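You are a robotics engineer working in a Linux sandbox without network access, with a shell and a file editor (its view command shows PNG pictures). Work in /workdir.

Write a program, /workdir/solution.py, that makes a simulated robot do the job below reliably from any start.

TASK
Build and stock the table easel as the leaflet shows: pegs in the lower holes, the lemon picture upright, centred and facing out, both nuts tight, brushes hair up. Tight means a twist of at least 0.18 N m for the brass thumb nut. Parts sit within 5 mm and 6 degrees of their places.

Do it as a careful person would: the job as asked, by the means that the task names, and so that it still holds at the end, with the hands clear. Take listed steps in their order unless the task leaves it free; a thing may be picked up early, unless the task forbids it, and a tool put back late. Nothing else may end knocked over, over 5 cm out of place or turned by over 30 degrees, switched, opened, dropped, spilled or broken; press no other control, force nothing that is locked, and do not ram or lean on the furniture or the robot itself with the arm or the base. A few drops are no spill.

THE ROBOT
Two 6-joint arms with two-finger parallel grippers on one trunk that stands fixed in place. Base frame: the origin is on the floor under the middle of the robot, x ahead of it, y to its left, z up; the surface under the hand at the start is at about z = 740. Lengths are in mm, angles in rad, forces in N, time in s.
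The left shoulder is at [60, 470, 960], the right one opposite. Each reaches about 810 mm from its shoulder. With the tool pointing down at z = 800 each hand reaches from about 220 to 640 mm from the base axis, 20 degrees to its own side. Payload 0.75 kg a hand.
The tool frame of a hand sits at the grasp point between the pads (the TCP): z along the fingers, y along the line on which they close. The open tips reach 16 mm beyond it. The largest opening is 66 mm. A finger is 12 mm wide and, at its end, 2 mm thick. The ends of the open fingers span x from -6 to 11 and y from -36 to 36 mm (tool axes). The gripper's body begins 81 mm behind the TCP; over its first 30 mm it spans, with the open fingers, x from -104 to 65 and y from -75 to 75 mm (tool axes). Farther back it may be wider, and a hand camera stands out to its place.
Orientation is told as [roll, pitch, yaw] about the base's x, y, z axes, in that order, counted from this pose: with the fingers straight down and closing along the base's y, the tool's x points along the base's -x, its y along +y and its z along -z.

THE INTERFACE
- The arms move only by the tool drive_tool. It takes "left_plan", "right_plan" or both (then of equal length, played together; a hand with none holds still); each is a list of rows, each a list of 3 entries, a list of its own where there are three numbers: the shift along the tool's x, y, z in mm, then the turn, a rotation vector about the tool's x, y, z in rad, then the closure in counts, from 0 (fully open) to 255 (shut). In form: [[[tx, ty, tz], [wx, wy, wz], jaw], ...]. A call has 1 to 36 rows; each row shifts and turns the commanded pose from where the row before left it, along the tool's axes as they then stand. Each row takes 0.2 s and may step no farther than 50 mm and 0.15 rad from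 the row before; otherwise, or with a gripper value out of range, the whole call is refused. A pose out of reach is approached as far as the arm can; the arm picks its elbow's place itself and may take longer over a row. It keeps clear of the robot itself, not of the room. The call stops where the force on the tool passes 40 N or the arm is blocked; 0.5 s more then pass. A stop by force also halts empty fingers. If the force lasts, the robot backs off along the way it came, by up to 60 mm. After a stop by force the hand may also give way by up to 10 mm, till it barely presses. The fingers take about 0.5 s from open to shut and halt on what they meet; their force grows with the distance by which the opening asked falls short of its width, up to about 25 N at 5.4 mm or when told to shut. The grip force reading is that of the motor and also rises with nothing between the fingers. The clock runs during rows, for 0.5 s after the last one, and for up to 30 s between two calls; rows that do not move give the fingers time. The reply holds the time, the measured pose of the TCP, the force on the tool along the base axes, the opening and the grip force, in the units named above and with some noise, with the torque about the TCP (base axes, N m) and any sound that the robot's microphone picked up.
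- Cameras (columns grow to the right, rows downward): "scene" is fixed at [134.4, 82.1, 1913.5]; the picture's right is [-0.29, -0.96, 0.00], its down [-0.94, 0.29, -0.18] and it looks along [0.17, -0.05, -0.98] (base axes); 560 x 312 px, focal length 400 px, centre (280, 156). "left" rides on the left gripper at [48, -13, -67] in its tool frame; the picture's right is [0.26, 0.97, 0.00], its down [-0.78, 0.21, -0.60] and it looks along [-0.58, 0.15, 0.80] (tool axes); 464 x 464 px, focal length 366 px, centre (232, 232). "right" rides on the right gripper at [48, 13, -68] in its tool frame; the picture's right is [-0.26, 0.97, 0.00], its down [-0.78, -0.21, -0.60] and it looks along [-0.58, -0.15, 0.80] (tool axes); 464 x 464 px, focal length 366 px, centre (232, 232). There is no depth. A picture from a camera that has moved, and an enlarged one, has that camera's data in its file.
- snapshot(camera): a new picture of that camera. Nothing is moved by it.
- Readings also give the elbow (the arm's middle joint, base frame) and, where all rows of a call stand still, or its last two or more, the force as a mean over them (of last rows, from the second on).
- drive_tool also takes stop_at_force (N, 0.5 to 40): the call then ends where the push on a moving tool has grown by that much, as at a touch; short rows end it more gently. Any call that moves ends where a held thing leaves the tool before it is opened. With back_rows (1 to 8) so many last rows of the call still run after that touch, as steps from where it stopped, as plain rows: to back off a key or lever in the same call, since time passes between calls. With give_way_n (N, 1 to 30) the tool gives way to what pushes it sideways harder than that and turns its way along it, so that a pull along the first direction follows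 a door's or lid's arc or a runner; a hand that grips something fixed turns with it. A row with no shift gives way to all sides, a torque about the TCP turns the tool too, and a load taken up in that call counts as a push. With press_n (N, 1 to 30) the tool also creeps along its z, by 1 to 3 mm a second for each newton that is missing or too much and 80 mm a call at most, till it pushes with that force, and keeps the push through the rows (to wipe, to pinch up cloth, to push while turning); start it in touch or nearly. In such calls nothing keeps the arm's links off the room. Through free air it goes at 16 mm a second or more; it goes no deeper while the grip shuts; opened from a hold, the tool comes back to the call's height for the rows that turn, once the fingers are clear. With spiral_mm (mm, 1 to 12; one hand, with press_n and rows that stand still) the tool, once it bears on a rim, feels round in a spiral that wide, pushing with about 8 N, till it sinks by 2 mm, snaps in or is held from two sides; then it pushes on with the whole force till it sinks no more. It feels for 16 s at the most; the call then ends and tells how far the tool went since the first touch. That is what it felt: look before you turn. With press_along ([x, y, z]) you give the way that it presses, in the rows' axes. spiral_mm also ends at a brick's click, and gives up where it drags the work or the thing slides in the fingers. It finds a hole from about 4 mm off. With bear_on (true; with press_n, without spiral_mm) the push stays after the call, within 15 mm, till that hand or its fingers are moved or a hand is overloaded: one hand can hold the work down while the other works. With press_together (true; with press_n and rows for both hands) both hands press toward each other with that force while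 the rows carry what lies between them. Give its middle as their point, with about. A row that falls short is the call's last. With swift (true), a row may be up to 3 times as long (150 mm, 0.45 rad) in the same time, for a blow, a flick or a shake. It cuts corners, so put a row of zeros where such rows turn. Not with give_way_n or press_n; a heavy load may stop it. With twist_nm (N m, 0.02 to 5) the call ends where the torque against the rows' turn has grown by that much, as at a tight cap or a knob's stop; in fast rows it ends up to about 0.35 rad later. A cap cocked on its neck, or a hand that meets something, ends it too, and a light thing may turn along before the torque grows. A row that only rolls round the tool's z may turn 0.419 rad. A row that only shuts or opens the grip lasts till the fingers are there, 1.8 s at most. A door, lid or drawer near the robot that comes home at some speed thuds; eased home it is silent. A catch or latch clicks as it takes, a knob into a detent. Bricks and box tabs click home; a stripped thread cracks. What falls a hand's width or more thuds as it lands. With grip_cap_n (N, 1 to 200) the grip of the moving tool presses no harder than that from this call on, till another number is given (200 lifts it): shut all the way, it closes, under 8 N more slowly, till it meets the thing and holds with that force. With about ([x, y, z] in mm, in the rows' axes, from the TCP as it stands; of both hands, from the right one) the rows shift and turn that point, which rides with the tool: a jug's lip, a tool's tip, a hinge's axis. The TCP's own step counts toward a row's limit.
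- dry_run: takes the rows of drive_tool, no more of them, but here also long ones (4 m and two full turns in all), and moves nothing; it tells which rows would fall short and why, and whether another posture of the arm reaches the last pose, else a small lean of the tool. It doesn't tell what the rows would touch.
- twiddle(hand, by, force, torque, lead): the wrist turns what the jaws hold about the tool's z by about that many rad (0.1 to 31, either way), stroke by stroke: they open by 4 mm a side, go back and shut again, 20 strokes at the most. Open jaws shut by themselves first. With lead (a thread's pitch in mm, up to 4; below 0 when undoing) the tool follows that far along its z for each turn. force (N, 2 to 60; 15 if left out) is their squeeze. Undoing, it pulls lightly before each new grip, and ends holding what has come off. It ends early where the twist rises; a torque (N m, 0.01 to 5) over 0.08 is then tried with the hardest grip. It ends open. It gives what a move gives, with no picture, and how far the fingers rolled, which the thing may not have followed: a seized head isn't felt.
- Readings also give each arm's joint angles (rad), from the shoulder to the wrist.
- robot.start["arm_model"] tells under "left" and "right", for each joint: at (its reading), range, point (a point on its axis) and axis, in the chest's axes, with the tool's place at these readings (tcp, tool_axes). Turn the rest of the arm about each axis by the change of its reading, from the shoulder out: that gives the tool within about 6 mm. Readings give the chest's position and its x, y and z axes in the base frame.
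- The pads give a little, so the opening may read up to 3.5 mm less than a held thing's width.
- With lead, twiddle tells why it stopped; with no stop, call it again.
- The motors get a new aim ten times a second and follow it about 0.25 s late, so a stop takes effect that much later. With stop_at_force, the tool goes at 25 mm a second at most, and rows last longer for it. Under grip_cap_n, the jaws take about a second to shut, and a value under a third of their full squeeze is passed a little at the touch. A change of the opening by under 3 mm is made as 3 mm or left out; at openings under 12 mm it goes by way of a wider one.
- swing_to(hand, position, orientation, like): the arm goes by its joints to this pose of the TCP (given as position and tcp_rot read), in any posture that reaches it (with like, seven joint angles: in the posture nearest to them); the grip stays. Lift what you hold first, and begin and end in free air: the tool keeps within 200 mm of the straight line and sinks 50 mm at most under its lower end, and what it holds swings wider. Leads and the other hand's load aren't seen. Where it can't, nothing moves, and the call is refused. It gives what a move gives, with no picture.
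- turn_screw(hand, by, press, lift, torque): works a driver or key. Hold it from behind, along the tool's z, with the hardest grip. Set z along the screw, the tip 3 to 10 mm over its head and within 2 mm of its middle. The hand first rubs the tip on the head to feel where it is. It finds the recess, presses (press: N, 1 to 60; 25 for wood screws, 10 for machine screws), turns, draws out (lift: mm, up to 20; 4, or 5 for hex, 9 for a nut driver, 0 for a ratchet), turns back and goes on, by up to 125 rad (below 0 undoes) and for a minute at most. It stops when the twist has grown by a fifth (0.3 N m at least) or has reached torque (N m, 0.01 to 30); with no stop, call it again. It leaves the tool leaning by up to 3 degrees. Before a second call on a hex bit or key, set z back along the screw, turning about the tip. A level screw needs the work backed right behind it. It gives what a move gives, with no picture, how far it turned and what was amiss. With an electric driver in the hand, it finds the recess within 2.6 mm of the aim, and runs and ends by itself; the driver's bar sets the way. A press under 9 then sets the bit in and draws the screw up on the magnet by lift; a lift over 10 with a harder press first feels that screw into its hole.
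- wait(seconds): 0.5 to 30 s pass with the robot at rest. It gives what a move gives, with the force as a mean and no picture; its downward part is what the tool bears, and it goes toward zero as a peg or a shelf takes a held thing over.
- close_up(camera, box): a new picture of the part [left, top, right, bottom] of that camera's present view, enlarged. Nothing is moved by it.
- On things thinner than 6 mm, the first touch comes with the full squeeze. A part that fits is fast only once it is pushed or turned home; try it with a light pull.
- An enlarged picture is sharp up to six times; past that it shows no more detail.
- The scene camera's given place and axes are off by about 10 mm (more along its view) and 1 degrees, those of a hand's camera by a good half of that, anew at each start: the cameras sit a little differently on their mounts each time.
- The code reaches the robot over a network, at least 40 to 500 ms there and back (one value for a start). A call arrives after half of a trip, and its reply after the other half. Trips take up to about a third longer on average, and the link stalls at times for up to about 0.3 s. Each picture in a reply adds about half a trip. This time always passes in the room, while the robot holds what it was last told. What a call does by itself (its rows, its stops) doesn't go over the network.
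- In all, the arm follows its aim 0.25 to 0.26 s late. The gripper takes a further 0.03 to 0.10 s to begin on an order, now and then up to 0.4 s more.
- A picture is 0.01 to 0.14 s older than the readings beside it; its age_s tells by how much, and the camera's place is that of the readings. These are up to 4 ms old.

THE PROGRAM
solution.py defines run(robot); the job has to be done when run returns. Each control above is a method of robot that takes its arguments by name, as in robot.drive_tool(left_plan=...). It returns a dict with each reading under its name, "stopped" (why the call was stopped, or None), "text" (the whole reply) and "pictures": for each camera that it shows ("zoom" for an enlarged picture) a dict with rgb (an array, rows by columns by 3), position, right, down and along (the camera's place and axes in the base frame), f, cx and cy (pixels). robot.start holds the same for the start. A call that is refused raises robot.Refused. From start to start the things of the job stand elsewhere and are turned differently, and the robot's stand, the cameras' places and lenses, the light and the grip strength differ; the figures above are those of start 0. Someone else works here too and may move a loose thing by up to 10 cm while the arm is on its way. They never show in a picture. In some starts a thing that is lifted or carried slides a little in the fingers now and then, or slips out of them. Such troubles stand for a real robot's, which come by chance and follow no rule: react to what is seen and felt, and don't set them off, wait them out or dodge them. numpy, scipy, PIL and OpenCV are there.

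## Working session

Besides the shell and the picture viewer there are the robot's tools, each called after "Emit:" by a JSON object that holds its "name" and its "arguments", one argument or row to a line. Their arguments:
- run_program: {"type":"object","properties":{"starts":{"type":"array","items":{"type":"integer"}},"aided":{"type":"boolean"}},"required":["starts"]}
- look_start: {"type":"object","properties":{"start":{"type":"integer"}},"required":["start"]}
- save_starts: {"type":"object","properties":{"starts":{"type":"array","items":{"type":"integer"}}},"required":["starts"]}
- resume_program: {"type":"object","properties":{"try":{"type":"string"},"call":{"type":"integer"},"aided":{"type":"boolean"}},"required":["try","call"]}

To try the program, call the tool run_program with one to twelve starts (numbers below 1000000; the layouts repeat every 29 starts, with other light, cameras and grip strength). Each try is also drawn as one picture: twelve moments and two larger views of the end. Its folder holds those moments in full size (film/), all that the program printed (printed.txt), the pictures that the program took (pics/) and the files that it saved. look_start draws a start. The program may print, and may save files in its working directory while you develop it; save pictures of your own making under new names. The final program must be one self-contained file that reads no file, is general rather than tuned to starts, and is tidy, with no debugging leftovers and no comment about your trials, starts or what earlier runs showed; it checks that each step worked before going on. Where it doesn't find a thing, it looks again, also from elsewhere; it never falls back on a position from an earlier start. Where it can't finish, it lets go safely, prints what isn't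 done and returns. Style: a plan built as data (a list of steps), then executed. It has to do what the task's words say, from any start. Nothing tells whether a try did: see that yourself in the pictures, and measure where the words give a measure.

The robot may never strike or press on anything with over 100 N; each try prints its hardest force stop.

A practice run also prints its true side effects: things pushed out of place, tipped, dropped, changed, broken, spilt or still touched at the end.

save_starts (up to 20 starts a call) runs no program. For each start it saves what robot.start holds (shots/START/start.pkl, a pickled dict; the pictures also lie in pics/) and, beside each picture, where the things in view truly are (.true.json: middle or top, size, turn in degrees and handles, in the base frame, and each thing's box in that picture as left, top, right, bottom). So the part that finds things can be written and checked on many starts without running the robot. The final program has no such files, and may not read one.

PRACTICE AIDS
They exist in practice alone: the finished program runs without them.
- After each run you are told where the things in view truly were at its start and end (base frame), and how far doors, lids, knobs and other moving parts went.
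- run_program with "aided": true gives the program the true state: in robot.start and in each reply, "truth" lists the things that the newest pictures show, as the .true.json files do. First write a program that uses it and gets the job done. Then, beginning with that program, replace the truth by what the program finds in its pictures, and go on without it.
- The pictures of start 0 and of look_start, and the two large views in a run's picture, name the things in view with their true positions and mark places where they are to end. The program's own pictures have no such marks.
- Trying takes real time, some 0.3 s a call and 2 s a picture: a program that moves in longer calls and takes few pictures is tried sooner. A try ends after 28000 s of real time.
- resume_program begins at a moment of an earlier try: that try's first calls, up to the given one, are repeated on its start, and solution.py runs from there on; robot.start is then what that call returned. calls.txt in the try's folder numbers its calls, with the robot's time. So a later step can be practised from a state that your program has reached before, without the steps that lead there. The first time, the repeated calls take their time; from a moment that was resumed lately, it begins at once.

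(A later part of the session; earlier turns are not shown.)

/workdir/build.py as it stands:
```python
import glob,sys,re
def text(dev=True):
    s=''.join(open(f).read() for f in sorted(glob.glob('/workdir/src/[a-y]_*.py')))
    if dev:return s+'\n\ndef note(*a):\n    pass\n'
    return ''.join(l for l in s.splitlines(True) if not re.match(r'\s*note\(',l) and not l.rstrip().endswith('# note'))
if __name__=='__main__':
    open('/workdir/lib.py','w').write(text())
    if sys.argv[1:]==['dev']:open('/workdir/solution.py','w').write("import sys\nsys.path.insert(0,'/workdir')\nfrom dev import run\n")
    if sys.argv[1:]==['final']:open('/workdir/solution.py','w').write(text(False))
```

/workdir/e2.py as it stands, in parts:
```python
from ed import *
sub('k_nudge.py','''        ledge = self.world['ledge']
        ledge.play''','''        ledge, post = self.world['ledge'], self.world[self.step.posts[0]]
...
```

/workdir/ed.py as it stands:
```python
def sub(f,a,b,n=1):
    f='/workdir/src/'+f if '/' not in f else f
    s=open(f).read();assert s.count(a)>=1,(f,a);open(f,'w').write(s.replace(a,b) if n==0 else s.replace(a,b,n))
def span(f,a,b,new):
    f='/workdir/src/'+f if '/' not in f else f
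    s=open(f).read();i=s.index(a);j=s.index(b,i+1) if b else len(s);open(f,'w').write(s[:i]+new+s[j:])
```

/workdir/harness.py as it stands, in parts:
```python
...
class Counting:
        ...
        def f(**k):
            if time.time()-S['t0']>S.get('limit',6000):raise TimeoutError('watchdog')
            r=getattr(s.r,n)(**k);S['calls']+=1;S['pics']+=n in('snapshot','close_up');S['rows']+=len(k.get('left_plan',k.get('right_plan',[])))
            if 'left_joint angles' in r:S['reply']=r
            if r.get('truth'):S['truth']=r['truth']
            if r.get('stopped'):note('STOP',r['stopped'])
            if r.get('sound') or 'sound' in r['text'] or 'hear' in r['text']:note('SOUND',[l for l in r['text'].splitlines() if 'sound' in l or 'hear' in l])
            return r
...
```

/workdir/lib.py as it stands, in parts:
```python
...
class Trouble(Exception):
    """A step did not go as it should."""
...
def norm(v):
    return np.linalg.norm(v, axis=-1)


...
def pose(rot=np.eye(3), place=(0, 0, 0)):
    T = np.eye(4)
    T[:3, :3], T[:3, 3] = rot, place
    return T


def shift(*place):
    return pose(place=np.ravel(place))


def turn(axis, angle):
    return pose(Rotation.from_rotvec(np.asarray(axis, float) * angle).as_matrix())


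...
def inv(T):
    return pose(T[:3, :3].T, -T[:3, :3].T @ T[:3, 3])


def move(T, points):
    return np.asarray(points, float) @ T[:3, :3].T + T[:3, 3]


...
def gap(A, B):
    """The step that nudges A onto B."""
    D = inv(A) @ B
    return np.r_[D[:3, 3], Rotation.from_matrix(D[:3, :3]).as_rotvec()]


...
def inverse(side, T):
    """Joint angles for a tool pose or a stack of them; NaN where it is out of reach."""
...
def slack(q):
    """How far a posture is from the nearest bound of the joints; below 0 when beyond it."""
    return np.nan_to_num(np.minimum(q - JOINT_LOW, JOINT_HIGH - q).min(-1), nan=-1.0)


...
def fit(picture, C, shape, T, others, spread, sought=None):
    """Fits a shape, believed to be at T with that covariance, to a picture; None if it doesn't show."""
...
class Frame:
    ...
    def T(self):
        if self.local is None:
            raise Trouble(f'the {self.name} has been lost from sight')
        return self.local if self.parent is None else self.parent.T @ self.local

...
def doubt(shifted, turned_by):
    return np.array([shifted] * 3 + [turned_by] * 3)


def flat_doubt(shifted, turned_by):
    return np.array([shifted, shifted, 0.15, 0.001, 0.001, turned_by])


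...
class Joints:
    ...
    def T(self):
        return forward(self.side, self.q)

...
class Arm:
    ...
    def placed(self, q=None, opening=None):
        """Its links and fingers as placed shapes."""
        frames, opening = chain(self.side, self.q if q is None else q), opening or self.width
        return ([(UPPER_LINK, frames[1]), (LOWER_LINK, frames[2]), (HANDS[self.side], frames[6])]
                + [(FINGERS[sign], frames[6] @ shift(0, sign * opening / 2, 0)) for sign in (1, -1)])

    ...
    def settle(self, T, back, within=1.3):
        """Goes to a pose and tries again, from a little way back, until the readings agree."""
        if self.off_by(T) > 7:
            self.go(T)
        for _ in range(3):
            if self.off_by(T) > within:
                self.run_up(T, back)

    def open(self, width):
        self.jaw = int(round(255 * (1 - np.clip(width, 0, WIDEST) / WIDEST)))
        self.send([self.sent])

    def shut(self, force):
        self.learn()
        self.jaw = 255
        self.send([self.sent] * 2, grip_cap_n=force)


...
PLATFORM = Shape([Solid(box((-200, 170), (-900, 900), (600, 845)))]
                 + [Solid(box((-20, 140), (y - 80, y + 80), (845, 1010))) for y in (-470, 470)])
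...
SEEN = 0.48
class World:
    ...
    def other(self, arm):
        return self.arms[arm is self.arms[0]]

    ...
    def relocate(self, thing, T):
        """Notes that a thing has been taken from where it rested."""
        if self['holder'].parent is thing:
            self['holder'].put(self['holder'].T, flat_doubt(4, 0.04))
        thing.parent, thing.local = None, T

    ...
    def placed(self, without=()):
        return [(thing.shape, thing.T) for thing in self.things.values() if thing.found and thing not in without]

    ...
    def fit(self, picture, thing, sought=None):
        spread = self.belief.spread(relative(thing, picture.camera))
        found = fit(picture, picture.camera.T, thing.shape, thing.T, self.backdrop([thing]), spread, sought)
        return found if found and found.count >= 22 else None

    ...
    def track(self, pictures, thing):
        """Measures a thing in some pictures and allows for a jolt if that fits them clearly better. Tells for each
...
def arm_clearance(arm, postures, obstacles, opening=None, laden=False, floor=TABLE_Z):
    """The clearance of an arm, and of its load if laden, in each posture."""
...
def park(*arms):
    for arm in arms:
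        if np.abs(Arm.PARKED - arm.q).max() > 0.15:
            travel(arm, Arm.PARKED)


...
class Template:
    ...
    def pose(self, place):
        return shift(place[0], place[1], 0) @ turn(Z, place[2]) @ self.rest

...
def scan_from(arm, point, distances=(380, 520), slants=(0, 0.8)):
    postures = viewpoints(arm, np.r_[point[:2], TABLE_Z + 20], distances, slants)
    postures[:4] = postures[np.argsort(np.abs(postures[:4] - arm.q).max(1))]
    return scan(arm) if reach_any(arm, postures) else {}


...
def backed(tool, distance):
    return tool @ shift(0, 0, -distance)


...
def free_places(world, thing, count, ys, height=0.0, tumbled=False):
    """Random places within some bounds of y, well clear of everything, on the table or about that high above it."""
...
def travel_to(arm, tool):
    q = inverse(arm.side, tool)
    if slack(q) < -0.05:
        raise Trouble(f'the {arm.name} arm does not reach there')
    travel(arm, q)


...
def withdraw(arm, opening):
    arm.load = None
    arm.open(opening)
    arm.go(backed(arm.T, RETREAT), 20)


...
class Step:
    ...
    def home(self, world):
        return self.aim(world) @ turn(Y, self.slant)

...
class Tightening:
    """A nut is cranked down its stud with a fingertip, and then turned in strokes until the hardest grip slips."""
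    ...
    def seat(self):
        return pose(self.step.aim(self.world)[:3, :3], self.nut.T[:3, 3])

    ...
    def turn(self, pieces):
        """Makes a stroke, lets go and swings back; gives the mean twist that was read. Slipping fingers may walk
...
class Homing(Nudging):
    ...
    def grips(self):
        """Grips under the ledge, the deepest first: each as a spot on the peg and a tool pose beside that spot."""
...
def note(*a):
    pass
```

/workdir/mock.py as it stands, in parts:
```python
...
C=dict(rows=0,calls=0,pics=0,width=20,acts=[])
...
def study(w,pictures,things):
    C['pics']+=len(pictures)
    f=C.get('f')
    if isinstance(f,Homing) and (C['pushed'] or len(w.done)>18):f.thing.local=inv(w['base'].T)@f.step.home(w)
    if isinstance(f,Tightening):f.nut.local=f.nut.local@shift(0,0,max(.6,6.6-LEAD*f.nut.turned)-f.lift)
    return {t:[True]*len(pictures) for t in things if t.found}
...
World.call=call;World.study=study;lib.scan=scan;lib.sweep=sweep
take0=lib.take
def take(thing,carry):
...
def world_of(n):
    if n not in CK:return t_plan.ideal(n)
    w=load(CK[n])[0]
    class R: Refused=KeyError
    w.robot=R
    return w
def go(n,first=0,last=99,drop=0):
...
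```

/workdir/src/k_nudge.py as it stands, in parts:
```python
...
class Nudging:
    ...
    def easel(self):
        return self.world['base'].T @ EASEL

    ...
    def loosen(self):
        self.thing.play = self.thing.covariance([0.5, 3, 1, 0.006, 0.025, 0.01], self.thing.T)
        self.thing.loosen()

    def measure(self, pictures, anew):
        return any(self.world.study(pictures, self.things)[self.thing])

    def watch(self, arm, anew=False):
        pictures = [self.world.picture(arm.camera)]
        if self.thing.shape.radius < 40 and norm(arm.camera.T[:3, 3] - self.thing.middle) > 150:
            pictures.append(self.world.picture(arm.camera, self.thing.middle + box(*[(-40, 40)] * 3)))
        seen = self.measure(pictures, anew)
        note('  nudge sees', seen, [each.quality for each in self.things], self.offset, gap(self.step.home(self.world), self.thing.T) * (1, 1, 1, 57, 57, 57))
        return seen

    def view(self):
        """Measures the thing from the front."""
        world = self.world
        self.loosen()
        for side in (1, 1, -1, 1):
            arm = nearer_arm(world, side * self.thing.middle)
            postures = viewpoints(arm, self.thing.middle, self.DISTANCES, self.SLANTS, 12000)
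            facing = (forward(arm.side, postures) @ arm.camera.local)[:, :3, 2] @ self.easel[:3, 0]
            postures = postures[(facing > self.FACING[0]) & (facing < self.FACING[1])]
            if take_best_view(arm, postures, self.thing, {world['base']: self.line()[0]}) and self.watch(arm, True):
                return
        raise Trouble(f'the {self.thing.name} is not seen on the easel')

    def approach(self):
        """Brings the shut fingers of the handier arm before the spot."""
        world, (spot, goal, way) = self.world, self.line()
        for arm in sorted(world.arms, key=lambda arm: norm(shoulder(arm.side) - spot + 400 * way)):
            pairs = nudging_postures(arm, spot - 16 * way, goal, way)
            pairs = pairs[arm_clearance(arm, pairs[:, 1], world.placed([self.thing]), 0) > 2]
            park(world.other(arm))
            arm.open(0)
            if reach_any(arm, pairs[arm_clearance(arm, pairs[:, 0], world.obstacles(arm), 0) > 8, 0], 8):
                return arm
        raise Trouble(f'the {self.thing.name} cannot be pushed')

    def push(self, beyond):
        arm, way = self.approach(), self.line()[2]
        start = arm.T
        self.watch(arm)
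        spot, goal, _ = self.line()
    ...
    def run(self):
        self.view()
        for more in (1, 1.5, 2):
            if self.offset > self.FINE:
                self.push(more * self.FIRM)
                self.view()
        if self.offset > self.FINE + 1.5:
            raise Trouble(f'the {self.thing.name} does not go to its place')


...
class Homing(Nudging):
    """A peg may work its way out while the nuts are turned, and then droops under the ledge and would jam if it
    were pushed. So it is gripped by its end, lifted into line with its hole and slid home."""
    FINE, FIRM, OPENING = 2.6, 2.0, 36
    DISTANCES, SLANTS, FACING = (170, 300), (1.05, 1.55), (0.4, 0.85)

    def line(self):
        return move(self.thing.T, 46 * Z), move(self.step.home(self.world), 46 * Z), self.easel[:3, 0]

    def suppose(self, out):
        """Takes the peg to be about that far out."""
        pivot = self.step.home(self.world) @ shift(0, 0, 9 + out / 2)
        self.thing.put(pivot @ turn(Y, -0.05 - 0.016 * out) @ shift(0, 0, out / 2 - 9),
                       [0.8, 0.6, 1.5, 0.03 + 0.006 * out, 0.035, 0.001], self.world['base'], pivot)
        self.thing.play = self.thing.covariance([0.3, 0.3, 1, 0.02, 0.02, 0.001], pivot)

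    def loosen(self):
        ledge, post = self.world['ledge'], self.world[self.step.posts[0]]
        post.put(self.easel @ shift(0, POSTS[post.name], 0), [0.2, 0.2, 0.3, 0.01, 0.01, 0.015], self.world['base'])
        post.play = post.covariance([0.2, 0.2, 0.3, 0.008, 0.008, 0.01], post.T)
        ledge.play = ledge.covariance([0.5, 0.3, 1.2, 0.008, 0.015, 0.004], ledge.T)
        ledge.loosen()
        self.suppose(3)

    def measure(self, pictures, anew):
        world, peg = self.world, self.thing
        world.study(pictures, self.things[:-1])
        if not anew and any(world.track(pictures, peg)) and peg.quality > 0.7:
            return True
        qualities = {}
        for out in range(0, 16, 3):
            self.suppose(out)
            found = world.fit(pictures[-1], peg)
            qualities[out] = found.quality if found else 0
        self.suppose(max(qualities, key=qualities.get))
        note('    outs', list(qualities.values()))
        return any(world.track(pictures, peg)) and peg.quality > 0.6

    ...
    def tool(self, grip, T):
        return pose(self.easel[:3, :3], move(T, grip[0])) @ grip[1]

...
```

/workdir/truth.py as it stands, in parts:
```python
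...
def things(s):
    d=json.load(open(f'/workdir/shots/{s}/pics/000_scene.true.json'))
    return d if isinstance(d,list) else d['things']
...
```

```bash
cd /workdir; sed -n 60,100p mock.py; cat > e3.py <<'E'
from ed import *
sub('k_nudge.py','''        world.study(pictures, self.things[:-1])
''','''        world.study(pictures, self.things[:-1])
        if max(world['base'].quality, world['ledge'].quality) < SEEN:
            return False
''')
sub('k_nudge.py','''self.watch(arm, True):
                return
''','''self.watch(arm, True):
                return
            if world['base'].quality < SEEN:
                world['base'].loosen()
                scan_from(arm, world['base'].middle, (330, 480))
''')
s=open('mock.py').read()
s=s.replace("    if isinstance(f,Homing) and (C['pushed'] or len(w.done)>18):f.thing.local=inv(w['base'].T)@f.step.home(w)\n","")
s=s.replace("take0=lib.take","""World.track=lambda w,p,t:[True]*len(p)
def meas(f,p,anew):f.suppose(0 if C['pushed'] else 13);return True
Homing.measure=meas
ap1=Homing.approach
def aph(f):
    a,g=ap1(f);C['acts'].append(f"{a.name[0]}{'du'[int(g[1][2,0]>0)]}{2*(46-g[0][2]):.0f}");C['width']=13;return a,g
Homing.approach=aph
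sl0=Homing.slide
def sl(f,*a):sl0(f,*a);C['pushed']=1
Homing.slide=sl
cr0=Tightening.crank
def cr(f,tool,n):C['acts'].append('crank%d'%np.degrees(np.arcsin(-tool[:3,2]@f.seat[:3,2])));cr0(f,tool,n);f.nut.turned=39
Tightening.crank=cr
take0=lib.take""")
s=s.replace("max(.6,6.6-","max(.2,6.3-")
open('mock.py','w').write(s)
E
python3 e3.py; python3 build.py
```

```text
def world_of(n):
    if n not in CK:return t_plan.ideal(n)
    w=load(CK[n])[0]
    class R: Refused=KeyError
    w.robot=R
    return w
def go(n,first=0,last=99,drop=0):
    global RND;RND=np.random.default_rng(n+100*drop);C.update(drop=drop,dropped=set())
    global N;N=n
    S['log']=open(f'v/mock{n}.log','w');w=world_of(n);w.robot.Refused=KeyError;out=[];t0=time.time();C.update(rows=0,calls=0,pics=0);C.pop('f',0)
    lib.note=lambda *a:None if isinstance(a[0],World) else note(*a)
    for a in w.arms:a.anchor()
    for th in w.things.values():
        if not th.found:th.put(free_places(w,th,4,(-400,400))[0],flat_doubt(.5,.01));out.append('?'+th.name)
    def attempt(name,fn):
        C['acts']=[];t1=time.time();r0=C['rows'];ok=True
        try:fn()
        except Trouble as e:C['acts'].append(f'FAIL({e})');ok=False
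        out.append(name+' '+''.join(C['acts'])+(' %ds'%(time.time()-t1) if time.time()-t1>15 else ''));return ok
    if not first:attempt('room',lambda:persist(w,'room',lambda:make_room(w)))
    for k,step in enumerate(PLAN[:last]):
        note('STEP',step.thing)
        if k<first or not attempt(step.thing[:3],lambda:carry_out(w,step)):
            for a in w.arms:a.load=None;a.joints.moved(Arm.PARKED);a.anchor()
            th=w[step.thing];w.relocate(th,step.home(w));th.put(th.T,doubt(1,.01),w['base']);w.done.append(step.thing)
    C.pop('f',0);attempt('end',lambda:(inspect(w),let_go(w)))
    print(n,w['base'].T[:2,3],*out,'cpu',round(time.time()-t0),'rows',C['rows'],C['calls'],C['pics'],sep='|',flush=True);return w
if __name__=='__main__':
    for a in sys.argv[1:]:go(*map(int,a.split(':')))
```

```bash
cd /workdir; export OMP_NUM_THREADS=1; (timeout 100 python3 mock.py 0:10:13 0:14:15 5:10:13 5:14:15 12:10:13 12:14:15 25:10:13 25:14:15 2>&1 | sed 's/|upr.*|rai[^|]*//' | tail -20) & (timeout 100 python3 mock.py 18:10:13 18:14:15 11:10:13 11:14:15 22:10:13 22:14:15 21:10:13 21:14:15 2>&1| tail -20) ; wait
```

```text
Traceback (most recent call last):
  File "/workdir/mock.py", line 100, in <module>
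    for a in sys.argv[1:]:go(*map(int,a.split(':')))
                          ~~^^^^^^^^^^^^^^^^^^^^^^^^
  File "/workdir/mock.py", line 81, in go
    S['log']=open(f'v/mock{n}.log','w');w=world_of(n);w.robot.Refused=KeyError;out=[];t0=time.time();C.update(rows=0,calls=0,pics=0);C.pop('f',0)
                                          ~~~~~~~~^^^
  File "/workdir/mock.py", line 73, in world_of
    if n not in CK:return t_plan.ideal(n)
                          ~~~~~~~~~~~~^^^
  File "/workdir/t_plan.py", line 12, in ideal
    b=[t['centre'][:2] for t in tr if t['name']=='easel base'];b=b[0] if b else BASE[n]
                                                                                ~~~~^^^
KeyError: 18
0|[464.  50.]|nut L1.7crank42|peg rd6|peg ld5|end |cpu|4|rows|999|115|13
0|[464.  50.]|nut L2.0crank57|end |cpu|2|rows|680|89|12
5|[564. 150.]|nut L1.4crank39|peg ld10|peg lu5|end |cpu|3|rows|924|111|14
5|[564. 150.]|nut L2.0crank57|end |cpu|2|rows|712|89|12
12|[464. -50.]|nut R2.0crank51|peg ru6|peg ld6|end |cpu|4|rows|947|111|12
12|[464. -50.]|nut L2.0crank53|end |cpu|2|rows|734|89|12
25|[567.77 203.24]|nut L1.7crank43|peg ld10|peg lu6|end |cpu|3|rows|955|113|13
25|[567.77 203.24]|nut L2.0crank56|end |cpu|2|rows|711|89|12
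```

```bash
cd /workdir; export OMP_NUM_THREADS=1; cat > t_peg2.py <<'E'
import mock,sys
from mock import *
for n in map(int,sys.argv[1:]):
    w=world_of(n)
    for th in w.things.values():
        if not th.found:th.put(free_places(w,th,4,(-400,400))[0],flat_doubt(.5,.01))
    for step in PLAN[:11]:
        th=w[step.thing];w.relocate(th,step.home(w));th.put(th.T,doubt(1,.01),w['base'])
    for step in PEGS_HOME:
        h=Homing(w,step);h.suppose(13);obstacles=w.placed([h.thing,w['ledge']])+[(PLATFORM,np.eye(4))];out=[]
        for arm,grip in itertools.product(w.arms,h.grips()):
            tools=[h.tool(grip,T) for T in (h.thing.T,step.home(w))]
            P=inverse(arm.side,np.array([backed(tools[0],40),*tools]));room=slack(P).min()
            if room>0.02 and 2*(46-grip[0][2])>5.5:
                c=arm_clearance(arm,P,obstacles,36)
                who=''
                if c.min()<3:
                    who=min([t for t in w.things.values() if t is not h.thing and t.name!='ledge'],key=lambda t:arm_clearance(arm,P,[(t.shape,t.T)],36,floor=0).min());who=who.name[:3] if arm_clearance(arm,P,[(who.shape,who.T)],36,floor=0).min()<3 else 'T'
                out.append('%s%s%.0f:%.2f/%.0f%s'%(arm.name[0],'du'[int(grip[1][2,0]>0)],2*(46-grip[0][2]),room,c.min(),who))
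        print(n,step.thing,' '.join(out))
E
python3 t_peg2.py 0 5 12 25 22 21 11
```

```text
0 peg 1 ld10:0.16/-8cup lu10:0.14/-54cup ld10:0.19/-5cup lu10:0.17/-47cup ld10:0.22/-5cup lu10:0.20/-39cup lu10:0.23/-31cup lu10:0.26/-23cup ld9:0.25/-6cup lu9:0.28/-15cup ld8:0.28/-5cup lu8:0.31/-6cup ld7:0.30/-5cup lu7:0.33/1cup ld6:0.32/-5cup lu6:0.35/2cup rd10:0.02/-8cup rd10:0.05/-33cup ru10:0.03/-47cup rd10:0.08/-29cup ru10:0.06/-39cup ru10:0.09/-31cup ru10:0.11/-23cup rd9:0.10/-24T ru9:0.14/-15cup rd8:0.13/-13T ru8:0.16/-6cup rd7:0.15/-2T ru7:0.18/1cup rd6:0.18/11 ru6:0.20/2cup
0 peg 2 lu10:0.32/-54yel ld10:0.02/-15yel lu10:0.36/-47yel ld10:0.05/-9yel lu10:0.39/-39yel lu10:0.43/-31yel lu10:0.46/-23yel ld9:0.08/-24yel lu9:0.49/-15yel ld8:0.12/-13yel lu8:0.53/-7yel ld7:0.15/-5yel lu7:0.56/-4yel ld6:0.20/-2yel lu6:0.59/1yel
5 peg 1 ld10:0.20/8 lu10:0.22/-54gre ld10:0.22/11 lu10:0.25/-47T ld10:0.25/13 lu10:0.28/-39T lu10:0.30/-31T lu10:0.33/-23T ld9:0.28/15 lu9:0.36/-15T ld8:0.32/15 lu8:0.38/-6T ld7:0.36/16 lu7:0.41/2T ld6:0.40/16 lu6:0.43/10
5 peg 2 lu10:0.33/-54T lu10:0.37/-47T lu10:0.40/-39T lu10:0.44/-31T lu10:0.47/-23T lu9:0.50/-15T lu8:0.54/-6T ld7:0.02/16 lu7:0.57/2T ld6:0.06/16 lu6:0.55/10
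12 peg 1 lu7:0.04/2T ld6:0.03/-1yel lu6:0.05/10 rd10:0.23/-36yel ru10:0.21/-54yel rd10:0.26/-31T ru10:0.24/-47yel rd10:0.29/-29T ru10:0.27/-39T ru10:0.30/-31T ru10:0.33/-23T rd9:0.32/-24T ru9:0.36/-15T rd8:0.35/-13T ru8:0.38/-6T rd7:0.38/-2T ru7:0.41/2T rd6:0.40/11 ru6:0.43/10
12 peg 2 ld10:0.23/-36T lu10:0.21/-54T ld10:0.26/-31T lu10:0.24/-47T ld10:0.29/-29T lu10:0.27/-39T lu10:0.30/-31T lu10:0.33/-23T ld9:0.32/-24T lu9:0.36/-15T ld8:0.35/-13T lu8:0.38/-6T ld7:0.38/-2T lu7:0.41/2T ld6:0.40/11 lu6:0.43/10 ru7:0.04/2T rd6:0.03/11 ru6:0.05/10
25 peg 1 ld10:0.07/6 lu10:0.27/-55T ld10:0.10/11 lu10:0.30/-48T ld10:0.12/14 lu10:0.33/-40T lu10:0.36/-32T lu10:0.39/-24T ld9:0.15/15 lu9:0.42/-16T ld8:0.19/15 lu8:0.45/-8T ld7:0.23/16 lu7:0.47/1T ld6:0.27/16 lu6:0.50/9
25 peg 2 lu10:0.31/-55T lu10:0.31/-48T lu10:0.32/-41T lu10:0.33/-33T lu10:0.34/-25T lu9:0.36/-16T lu8:0.37/-8T lu7:0.40/1T lu6:0.42/9
22 peg 1 lu10:0.31/-54gre ld10:0.04/-0gre lu10:0.34/-47gre ld10:0.07/-3gre lu10:0.37/-39gre lu10:0.41/-32gre lu10:0.44/-24gre ld9:0.10/-6gre lu9:0.47/-15gre ld8:0.13/2gre lu8:0.50/-7gre ld7:0.17/11 lu7:0.53/-9gre ld6:0.21/16 lu6:0.56/-8gre
22 peg 2 lu10:0.23/-54T lu10:0.30/-47T lu10:0.37/-40T lu10:0.38/-32T lu10:0.37/-24T lu9:0.36/-16T lu8:0.35/-7T lu7:0.35/2T lu6:0.35/9
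21 peg 1 ld10:0.04/-10cup ld10:0.06/0cup lu10:0.04/-40cup lu10:0.07/-32cup lu10:0.10/-24cup ld9:0.09/1cup lu9:0.12/-16cup ld8:0.11/-2cup lu8:0.14/-18cup ld7:0.14/-5cup lu7:0.16/-19cup ld6:0.16/3 lu6:0.18/-19cup rd10:0.10/-20cup ru10:0.08/-55cup rd10:0.13/-10cup ru10:0.11/-47cup rd10:0.16/0cup ru10:0.14/-40cup ru10:0.17/-32cup ru10:0.19/-24cup rd9:0.19/8 ru9:0.22/-16cup rd8:0.21/12 ru8:0.24/-18cup rd7:0.23/10 ru7:0.26/-19cup rd6:0.26/11 ru6:0.28/-19cup
21 peg 2 ld10:0.16/5 lu10:0.25/-55T ld10:0.19/8 lu10:0.28/-48T ld10:0.22/13 lu10:0.31/-40T lu10:0.34/-32T lu10:0.37/-24T ld9:0.25/15 lu9:0.40/-16T ld8:0.28/15 lu8:0.43/-7T ld7:0.32/16 lu7:0.46/1T ld6:0.37/16 lu6:0.48/9
11 peg 1 ld10:0.06/8 lu10:0.04/-54T ld10:0.09/9 lu10:0.07/-47T ld10:0.11/9 lu10:0.10/-39T lu10:0.12/-31T lu10:0.15/-23T ld9:0.14/10 lu9:0.17/-15T ld8:0.17/10 lu8:0.19/-6T ld7:0.19/11 lu7:0.21/2T ld6:0.21/12 lu6:0.23/10 ru6:0.03/10
11 peg 2 ld10:0.10/8 lu10:0.26/-54T ld10:0.12/12 lu10:0.29/-47T ld10:0.15/14 lu10:0.32/-39T lu10:0.35/-31T lu10:0.38/-23T ld9:0.18/15 lu9:0.41/-15T ld8:0.21/15 lu8:0.44/-6T ld7:0.26/16 lu7:0.46/2T ld6:0.30/16 lu6:0.49/10
```

```bash
cd /workdir; export OMP_NUM_THREADS=1; cat > e4.py <<'E'
from ed import *
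span('k_nudge.py','    def measure(self, pictures, anew):\n        world, peg',None,'''    def measure(self, pictures, anew):
        world, peg, qualities = self.world, self.thing, {}
        world.study(pictures, self.things[:-1])
        for out in range(0, 16, 3) if anew else ():
            self.suppose(out)
            found = world.fit(pictures[-1], peg)
            qualities[out] = found.quality if found else 0
        if anew:
            self.suppose(max(qualities, key=qualities.get))
        note('    outs', list(qualities.values()))
        return any(world.track(pictures, peg)) and peg.quality > 0.57 and max(world['base'].quality, world['ledge'].quality) > SEEN

    def reaching(self, T, depth):
        """The easel's axes, just over the axis of a peg at T and that far in from its end."""
        return pose(self.easel[:3, :3], move(T, (46 - depth) * Z)) @ shift(0, 0, 0.8)

    def approach(self):
        """Brings an open hand before the peg. Gives the arm, the tool's pose from the upper corner of its
        fingertips, and how far short of home the ledge would stop that hand with the peg in its grip."""
        world, choices = self.world, []
        obstacles = world.placed([self.thing, world['ledge']]) + [(PLATFORM, np.eye(4))]
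        for arm, pitch, (roll, corner, taper) in itertools.product(
                world.arms, np.arange(0, 1.1, 0.05), ((0, -1.5, 0.38), (np.pi, 9, 0.28))):
            hand = turn(Y, np.pi / 2 + pitch) @ turn(Z, roll) @ shift(-corner, 0, -16)
            short = max(self.DEPTH + 1 - 5.3 / np.tan(pitch + taper), 0)
            tools = [self.reaching(T, self.DEPTH) @ hand for T in (self.thing.T, self.step.home(world))]
            postures = inverse(arm.side, np.array([backed(tools[0], 35), *tools]))
            room = slack(postures).min()
            if room > 0.02 and arm_clearance(arm, postures, obstacles, self.OPENING).min() > 4:
                choices.append((short - 14 * min(room, 0.25) + world.random.uniform(0, 0.5 + world.setbacks), arm, hand, short))
        if not choices:
            raise Trouble(f'the {self.thing.name} cannot be reached')
        _, arm, hand, short = min(choices, key=lambda choice: choice[0])
        park(world.other(arm))
        arm.open(self.OPENING)
        travel_to(arm, backed(self.reaching(self.thing.T, self.DEPTH) @ hand, 35))
        note('  grip', arm.name, short, hand[:3, 2], hand[2, 0])
        return arm, hand, short

    def slide(self, arm, goal, beyond):
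        """Takes the tool to a goal in short moves, which make up for how far the arm gives way sideways."""
        way, lead, before = self.easel[:3, 0], np.zeros(3), np.inf
        for k in range(7):
            error = goal[:3, 3] - arm.T[:3, 3]
            ahead = error @ way
            aside = error - ahead * way
            note('    slide', error @ self.easel[:3, :3], lead, arm.wrench[0], arm.width)
            if ahead < 0.5 - beyond / 2 or k > 1 and ahead > before - 0.4 and (ahead < 2 or k > 4):
                break
            lead, before = np.clip(lead + 0.6 * aside * (k > 0), -6, 6), ahead
            advance = min(ahead + beyond, 2.5 if norm(aside) > 5 and not k else 5 + k / 2)
            arm.go(shift(lead + (advance - ahead) * way) @ goal, 2.5, touching=True)

    def push(self, beyond):
        arm, hand, short = self.approach()
        self.watch(arm)
        home, back = self.step.home(self.world), -6 * arm.T[:3, 2]
        try:
            if self.offset > max(short + 2, 4.5):
                arm.settle(self.reaching(self.thing.T, self.DEPTH) @ hand, back)
                arm.shut(10)
                note('  gripped', arm.width, gap(arm.T, self.reaching(self.thing.T, self.DEPTH) @ hand))
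                if 9 < arm.width < 17:
                    self.slide(arm, self.reaching(home, self.DEPTH - short) @ hand, 0.5 if short else beyond)
            else:
                arm.open(0)
                arm.settle(shift(0, 0, 1) @ self.reaching(self.thing.T, -3) @ hand, back)
                self.slide(arm, shift(0, 0, -1.5) @ self.reaching(home, 0) @ hand, beyond)
        finally:
            withdraw(arm, self.OPENING if arm.width > 5 else 0)
        self.world['base'].loosen(0.2)
''')
sub('k_nudge.py','FINE, FIRM, OPENING = 2.6, 2.0, 36','FINE, FIRM, DEPTH, OPENING = 2.6, 2.0, 7.0, 34.0')
sub('k_nudge.py','for more in (1, 1.5, 2):','for more in (1, 1.3, 1.6, 2):')
sub('k_nudge.py','''would jam if it
    were pushed. So it is gripped by its end, lifted into line with its hole and slid home."""''','''would jam if it
    were pushed. So it is gripped by its end, lifted into line with its hole and slid in before it is pushed."""''')
s=open('mock.py').read()
s=s.replace('''a,g=ap1(f);C['acts'].append(f"{a.name[0]}{'du'[int(g[1][2,0]>0)]}{2*(46-g[0][2]):.0f}");C['width']=13;return a,g''','''a,g,sh=ap1(f);C['acts'].append(f"{a.name[0]}{'du'[int(g[2,0]>0)]}{sh:.0f}/{slack(a.q):.2f}");C['width']=13;return a,g,sh''')
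s=s.replace("f.suppose(0 if C['pushed'] else 13)","f.suppose((13,4,0)[C['pushed']])").replace("sl0(f,*a);C['pushed']=1","sl0(f,*a);C['pushed']+=1")
open('mock.py','w').write(s)
E
python3 e4.py; python3 build.py; (timeout 100 python3 mock.py 0:11:13 5:11:13 12:11:13 25:11:13 1:11:13 2:11:13 3:11:13 7:11:13 8:11:13 9:11:13 2>&1 | tail -20) & (timeout 100 python3 mock.py 11:11:13 22:11:13 21:11:13 20:11:13 23:11:13 24:11:13 26:11:13 27:11:13 28:11:13 19:11:13 2>&1| tail -20) ; wait
```

```text
11|[564.  50.]|peg lu0/0.31lu0/0.29|peg ld0/0.26lu0/0.54|end |cpu|3|rows|346|75|1
22|[512.84 201.97]|peg ld0/0.22ld0/0.24|peg lu0/0.36lu0/0.38|end |cpu|4|rows|407|79|1
21|[505.62   1.47]|peg rd0/0.32rd0/0.32|peg lu0/0.55ld0/0.34|end |cpu|3|rows|372|75|1
20|[509.33 153.64]|peg ld0/0.35ld0/0.32|peg lu0/0.47lu0/0.49|end |cpu|3|rows|418|80|1
23|[565.24 103.88]|peg ld0/0.36ld0/0.39|peg lu0/0.61lu0/0.60|end |cpu|3|rows|375|74|1
24|[513.93   2.08]|peg rd0/0.31rd0/0.31|peg ld0/0.29ld0/0.27|end |cpu|3|rows|439|78|1
26|[561.33  99.4 ]|peg ld0/0.31lu0/0.40|peg lu0/0.61lu0/0.60|end |cpu|3|rows|415|78|1
27|[510.2   96.58]|peg lu0/0.47lu0/0.47|peg lu0/0.63lu0/0.65|end |cpu|3|rows|404|77|1
28|[517.21  -3.38]|peg rd0/0.32rd0/0.32|peg ld0/0.26ld0/0.41|end |cpu|3|rows|408|75|1
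19|[512.55 104.94]|peg ld0/0.44lu0/0.45|peg lu0/0.62lu0/0.64|end |cpu|3|rows|329|71|1
0|[464.  50.]|peg rd0/0.23rd0/0.24|peg lu1/0.65ld0/0.22|end |cpu|3|rows|498|83|1
5|[564. 150.]|peg ld0/0.32lu0/0.51|peg lu0/0.62lu0/0.64|end |cpu|3|rows|383|77|1
12|[464. -50.]|peg rd0/0.46rd0/0.43|peg lu0/0.50ld0/0.46|end |cpu|3|rows|365|73|1
25|[567.77 203.24]|peg ld0/0.28ld0/0.25|peg lu0/0.46lu0/0.44|end |cpu|3|rows|432|79|1
1|[514. 100.]|?peg 2|peg lu0/0.47ld0/0.41|peg lu0/0.63lu0/0.65|end |cpu|3|rows|368|75|1
2|[514. 100.]|peg ld0/0.38lu0/0.48|peg lu0/0.63lu0/0.65|end |cpu|3|rows|341|74|1
3|[514. 100.]|peg ld0/0.38lu0/0.48|peg lu0/0.63lu0/0.65|end |cpu|3|rows|358|77|1
7|[514.  50.]|peg ld0/0.34lu0/0.35|peg lu0/0.62ld0/0.27|end |cpu|3|rows|321|72|1
8|[514.   0.]|?peg 1|?peg 2|peg ru0/0.35ru0/0.35|peg ld0/0.26lu0/0.52|end |cpu|3|rows|347|72|1
9|[514. 150.]|?peg 2|peg lu0/0.56ld0/0.33|peg lu0/0.49lu0/0.51|end |cpu|4|rows|375|75|1
```

```bash
cd /workdir; cat dev.py; cat harness.py; cat build.py; ls; wc -l src/*.py
```

```text
from harness import *
def tr(t):
    c=[x for x in S.get('truth') or [] if t.found and x['name']==KIND[t.kind] and norm(np.array(x['centre'])-t.middle)<40]
    return [(x['centre'],x['yaw']) for x in c]
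def run(robot):
    w,tag,f=begin(robot)
    try:
        try:
            if tag is None:survey(w)
            S['rec']=[];note(w)
            if not getattr(w,'roomy',0):persist(w,'room',lambda:make_room(w));w.roomy=1;note(w)
            if os.path.exists('/workdir/hook.py'):exec(open('/workdir/hook.py').read())
            for k,step in enumerate(PLAN):
                if k<len(w.done):continue
                note('STEP',step.thing,step.skill.__name__)
                carry_out(w,step)
                note('truth',tr(w[step.thing]),tr(w['canvas']),tr(w['base']));note(w)
            for step in inspect(w):print('ASTRAY',step.thing)
            note('FINISHED')
        except Trouble as e:
            note('GAVE UP',e);print('GAVE UP',e)
        let_go(w)
    except Exception as e:
        note(traceback.format_exc());print('CRASH',repr(e))
    save_rec();note('END wall %.0f cpu %.0f'%(time.time()-S['t0'],time.process_time()))
import os
os.environ.setdefault('OMP_NUM_THREADS','1');os.environ.setdefault('OPENBLAS_NUM_THREADS','1')
import pickle,time,glob,traceback,json,resource,lib
from lib import *
np.set_printoptions(precision=2,suppress=True,linewidth=220)
S={'calls':0,'pics':0,'reply':None,'log':None,'rows':0}
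def fmt(a):
    if isinstance(a,(float,np.floating)):return '%.2f'%a
    if isinstance(a,(list,tuple)):return '['+' '.join(map(fmt,a))+']'
    if isinstance(a,np.ndarray) and a.ndim==1:return '('+' '.join(map(fmt,a))+')'
    return '-' if a is None else str(a)
def note(*a):
    if isinstance(a[0],World):return checkpoint(a[0],len(a[0].done))
    print(f"c{S['calls']} p{S['pics']}",*map(fmt,a),file=S['log'],flush=True)
lib.note=note
def key(r):return '%.1f_%s'%(r['time'],'_'.join('%.2f'%x for x in (r['left_joint angles'][0],r['right_joint angles'][0])))
class Counting:
    def __init__(s,robot):s.r=robot;s.start=robot.start;s.Refused=robot.Refused
    def __getattr__(s,n):
        def f(**k):
            if time.time()-S['t0']>S.get('limit',6000):raise TimeoutError('watchdog')
            r=getattr(s.r,n)(**k);S['calls']+=1;S['pics']+=n in('snapshot','close_up');S['rows']+=len(k.get('left_plan',k.get('right_plan',[])))
            if 'left_joint angles' in r:S['reply']=r
            if r.get('truth'):S['truth']=r['truth']
            if r.get('stopped'):note('STOP',r['stopped'])
            if r.get('sound') or 'sound' in r['text'] or 'hear' in r['text']:note('SOUND',[l for l in r['text'].splitlines() if 'sound' in l or 'hear' in l])
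            return r
        return f
def save_rec():
    if S.get('rec'):pickle.dump((S['reckey'],S['rec']),open(f"rec{S['recname']}.pkl",'wb'))
def checkpoint(w,tag,extra=None):
    w.call('wait',seconds=0.5);r=w.robot;w.robot=None
    pickle.dump((w,tag,extra,{k:S[k] for k in('calls','pics','rows')}),open(f"/workdir/ck/{key(S['reply'])}.pkl",'wb'));w.robot=r
    if 'rec' in S:save_rec();S['rec']=[];S['reckey']=key(S['reply']);S['recname']=S['calls']
    note('CHECKPOINT',tag,'t=%.1f'%S['reply']['time'],key(S['reply']),'rows',S['rows'],'wall %.0f cpu %.0f mb %d'%(time.time()-S['t0'],time.process_time(),resource.getrusage(0).ru_maxrss/1000))
def load(k):
    w,tag,extra,s=pickle.load(open(f'/workdir/ck/{k}.pkl','rb'))
    for t in w.things.values():t.shape=SHAPES[t.kind];t.last_up=getattr(t,'last_up',Z);t.turned=getattr(t,'turned',0.)
    if not hasattr(w,'setbacks'):w.setbacks=0
    if not hasattr(w,'pulled'):w.pulled=False
    if not hasattr(w,'done'):w.done=[p.thing for p in PLAN[:tag]]
    return w,tag,extra,s
def begin(robot):
    S['log']=open('log.txt','w');S['t0']=time.time();robot=Counting(robot)
    if robot.start['time']<5:return World(robot),None,None
    k=key(robot.start);t=float(k.split('_')[0])
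    ks=[os.path.basename(f)[:-4] for f in glob.glob('/workdir/ck/*_'+k.split('_',1)[1]+'.pkl')]
    w,tag,extra,s=load(min(ks,key=lambda x:abs(float(x.split('_')[0])-t)));w.robot=robot;S['calls']=s['calls'];S['reply']=robot.start
    return w,tag,extra
def overlay(w,picture,things,name):
    im=np.ascontiguousarray(picture.rgb[...,::-1]).copy()
    for t in things:
        if not t.found:continue
        line=outline(picture,picture.camera.T,t.shape,t.T,w.backdrop([t]))
        if line is None:continue
        e,c=find_edges(picture,line,3)
        for p,ee,cc in zip(line.pixels[::2],e[::2],c[::2]):
            cv2.circle(im,tuple(np.rint(p*8).astype(int)),7,(0,255,0) if cc>.3 and abs(ee)<2*line.grain else (255,0,0) if cc>.3 else (0,0,255),-1,cv2.LINE_AA,3)
    os.makedirs('ov',exist_ok=True);cv2.imwrite(f'ov_{name}.jpg',im)
study0=World.study
def study(w,pictures,things):
    things=list(things)
    if 'rec' in S:S['rec'].append(dict(call=S['calls'],q=[a.joints.reading.copy() for a in w.arms],width=[a.width for a in w.arms],pics=[(p.camera.name,cv2.imencode('.png',p.rgb,[cv2.IMWRITE_PNG_COMPRESSION,1])[1],p.focal,p.centre+0.5) for p in pictures],things=[t.name for t in things],truth=S.get('truth')))
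    r=study0(w,pictures,things)
    for k,p in enumerate(pictures):overlay(w,p,things,'%04d'%(S['calls']-len(pictures)+1+k))
    return r
if not os.environ.get('NOOV'):World.study=study
def force(arm):
    r=S['reply'];return np.array(r[arm.name+'_force']),arm.excess()*1000
KIND={'base':'easel base','upright':'easel upright','peg':'ledge peg','ledge':'canvas ledge','canvas':'small lemon canvas','clamp':'canvas clamp','rail':'easel head rail','nut':'brass thumb nut','cup':'teal water cup','yellow pot':'little yellow pot','green pot':'little green pot','red brush':'short red brush','blue brush':'short blue brush','holder':'canvas holder','rack':'peg holder'}
def true_of(t):
    tr=S.get('truth') or []
    c=[np.array(x['centre'],float) for x in tr if x['name']==KIND.get(t.kind)]
    return min(c,key=lambda p:norm(p-t.middle)) if c else None
import glob,sys,re
def text(dev=True):
    s=''.join(open(f).read() for f in sorted(glob.glob('/workdir/src/[a-y]_*.py')))
    if dev:return s+'\n\ndef note(*a):\n    pass\n'
    return ''.join(l for l in s.splitlines(True) if not re.match(r'\s*note\(',l) and not l.rstrip().endswith('# note'))
if __name__=='__main__':
    open('/workdir/lib.py','w').write(text())
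    if sys.argv[1:]==['dev']:open('/workdir/solution.py','w').write("import sys\nsys.path.insert(0,'/workdir')\nfrom dev import run\n")
    if sys.argv[1:]==['final']:open('/workdir/solution.py','w').write(text(False))
__pycache__
build.py
caldata.pkl
caldata2.pkl
calfit.py
calfit2.py
calfit3.py
calposes.pkl
ck
dev.py
dev_loop.py
dg.py
e1.py
e2.py
e3.py
e4.py
ed.py
errfit.py
exp1.py
fake.py
fingfit.py
fric.py
g2.py
geo18.pkl
geo_fit.pkl
geofit.py
getcal.py
gfit.py
gfit2.py
gfit3.py
harness.py
kin.py
lg.sh
lib.py
mock.py
mont.py
nutcases.pkl
offs.pkl
old_dev.py
old_z_dev.py
ov.py
parts.py
pegtrack.py
pics
replay.py
rp.py
runs
rv.py
shots
snap
solution.py
src
src_bak1
src_bak2
src_bak3
src_bak4
src_bak5
src_bak6
start0
t1.py
t_a.py
t_b.py
t_c.py
t_cal.py
t_canvas.py
t_d.py
t_e.py
t_f.py
t_find.py
t_g.py
t_goal.py
t_h.py
t_hom.py
t_i.py
t_j.py
t_k.py
t_l.py
t_m.py
t_mem.py
t_n.py
t_o.py
t_peg.py
t_peg2.py
t_plan.py
t_r.py
t_route.py
t_tn.py
t_tr.py
tc.py
th.py
tm.py
truth.py
v
vis.py
   167 src/a_geometry.py
   208 src/b_shapes.py
   213 src/c_vision.py
   145 src/d_belief.py
   182 src/e_arm.py
   239 src/f_world.py
   333 src/g_find.py
   311 src/h_grasp.py
   378 src/i_skills.py
   205 src/j_nuts.py
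   224 src/k_nudge.py
   244 src/l_plan.py
  2849 total
```

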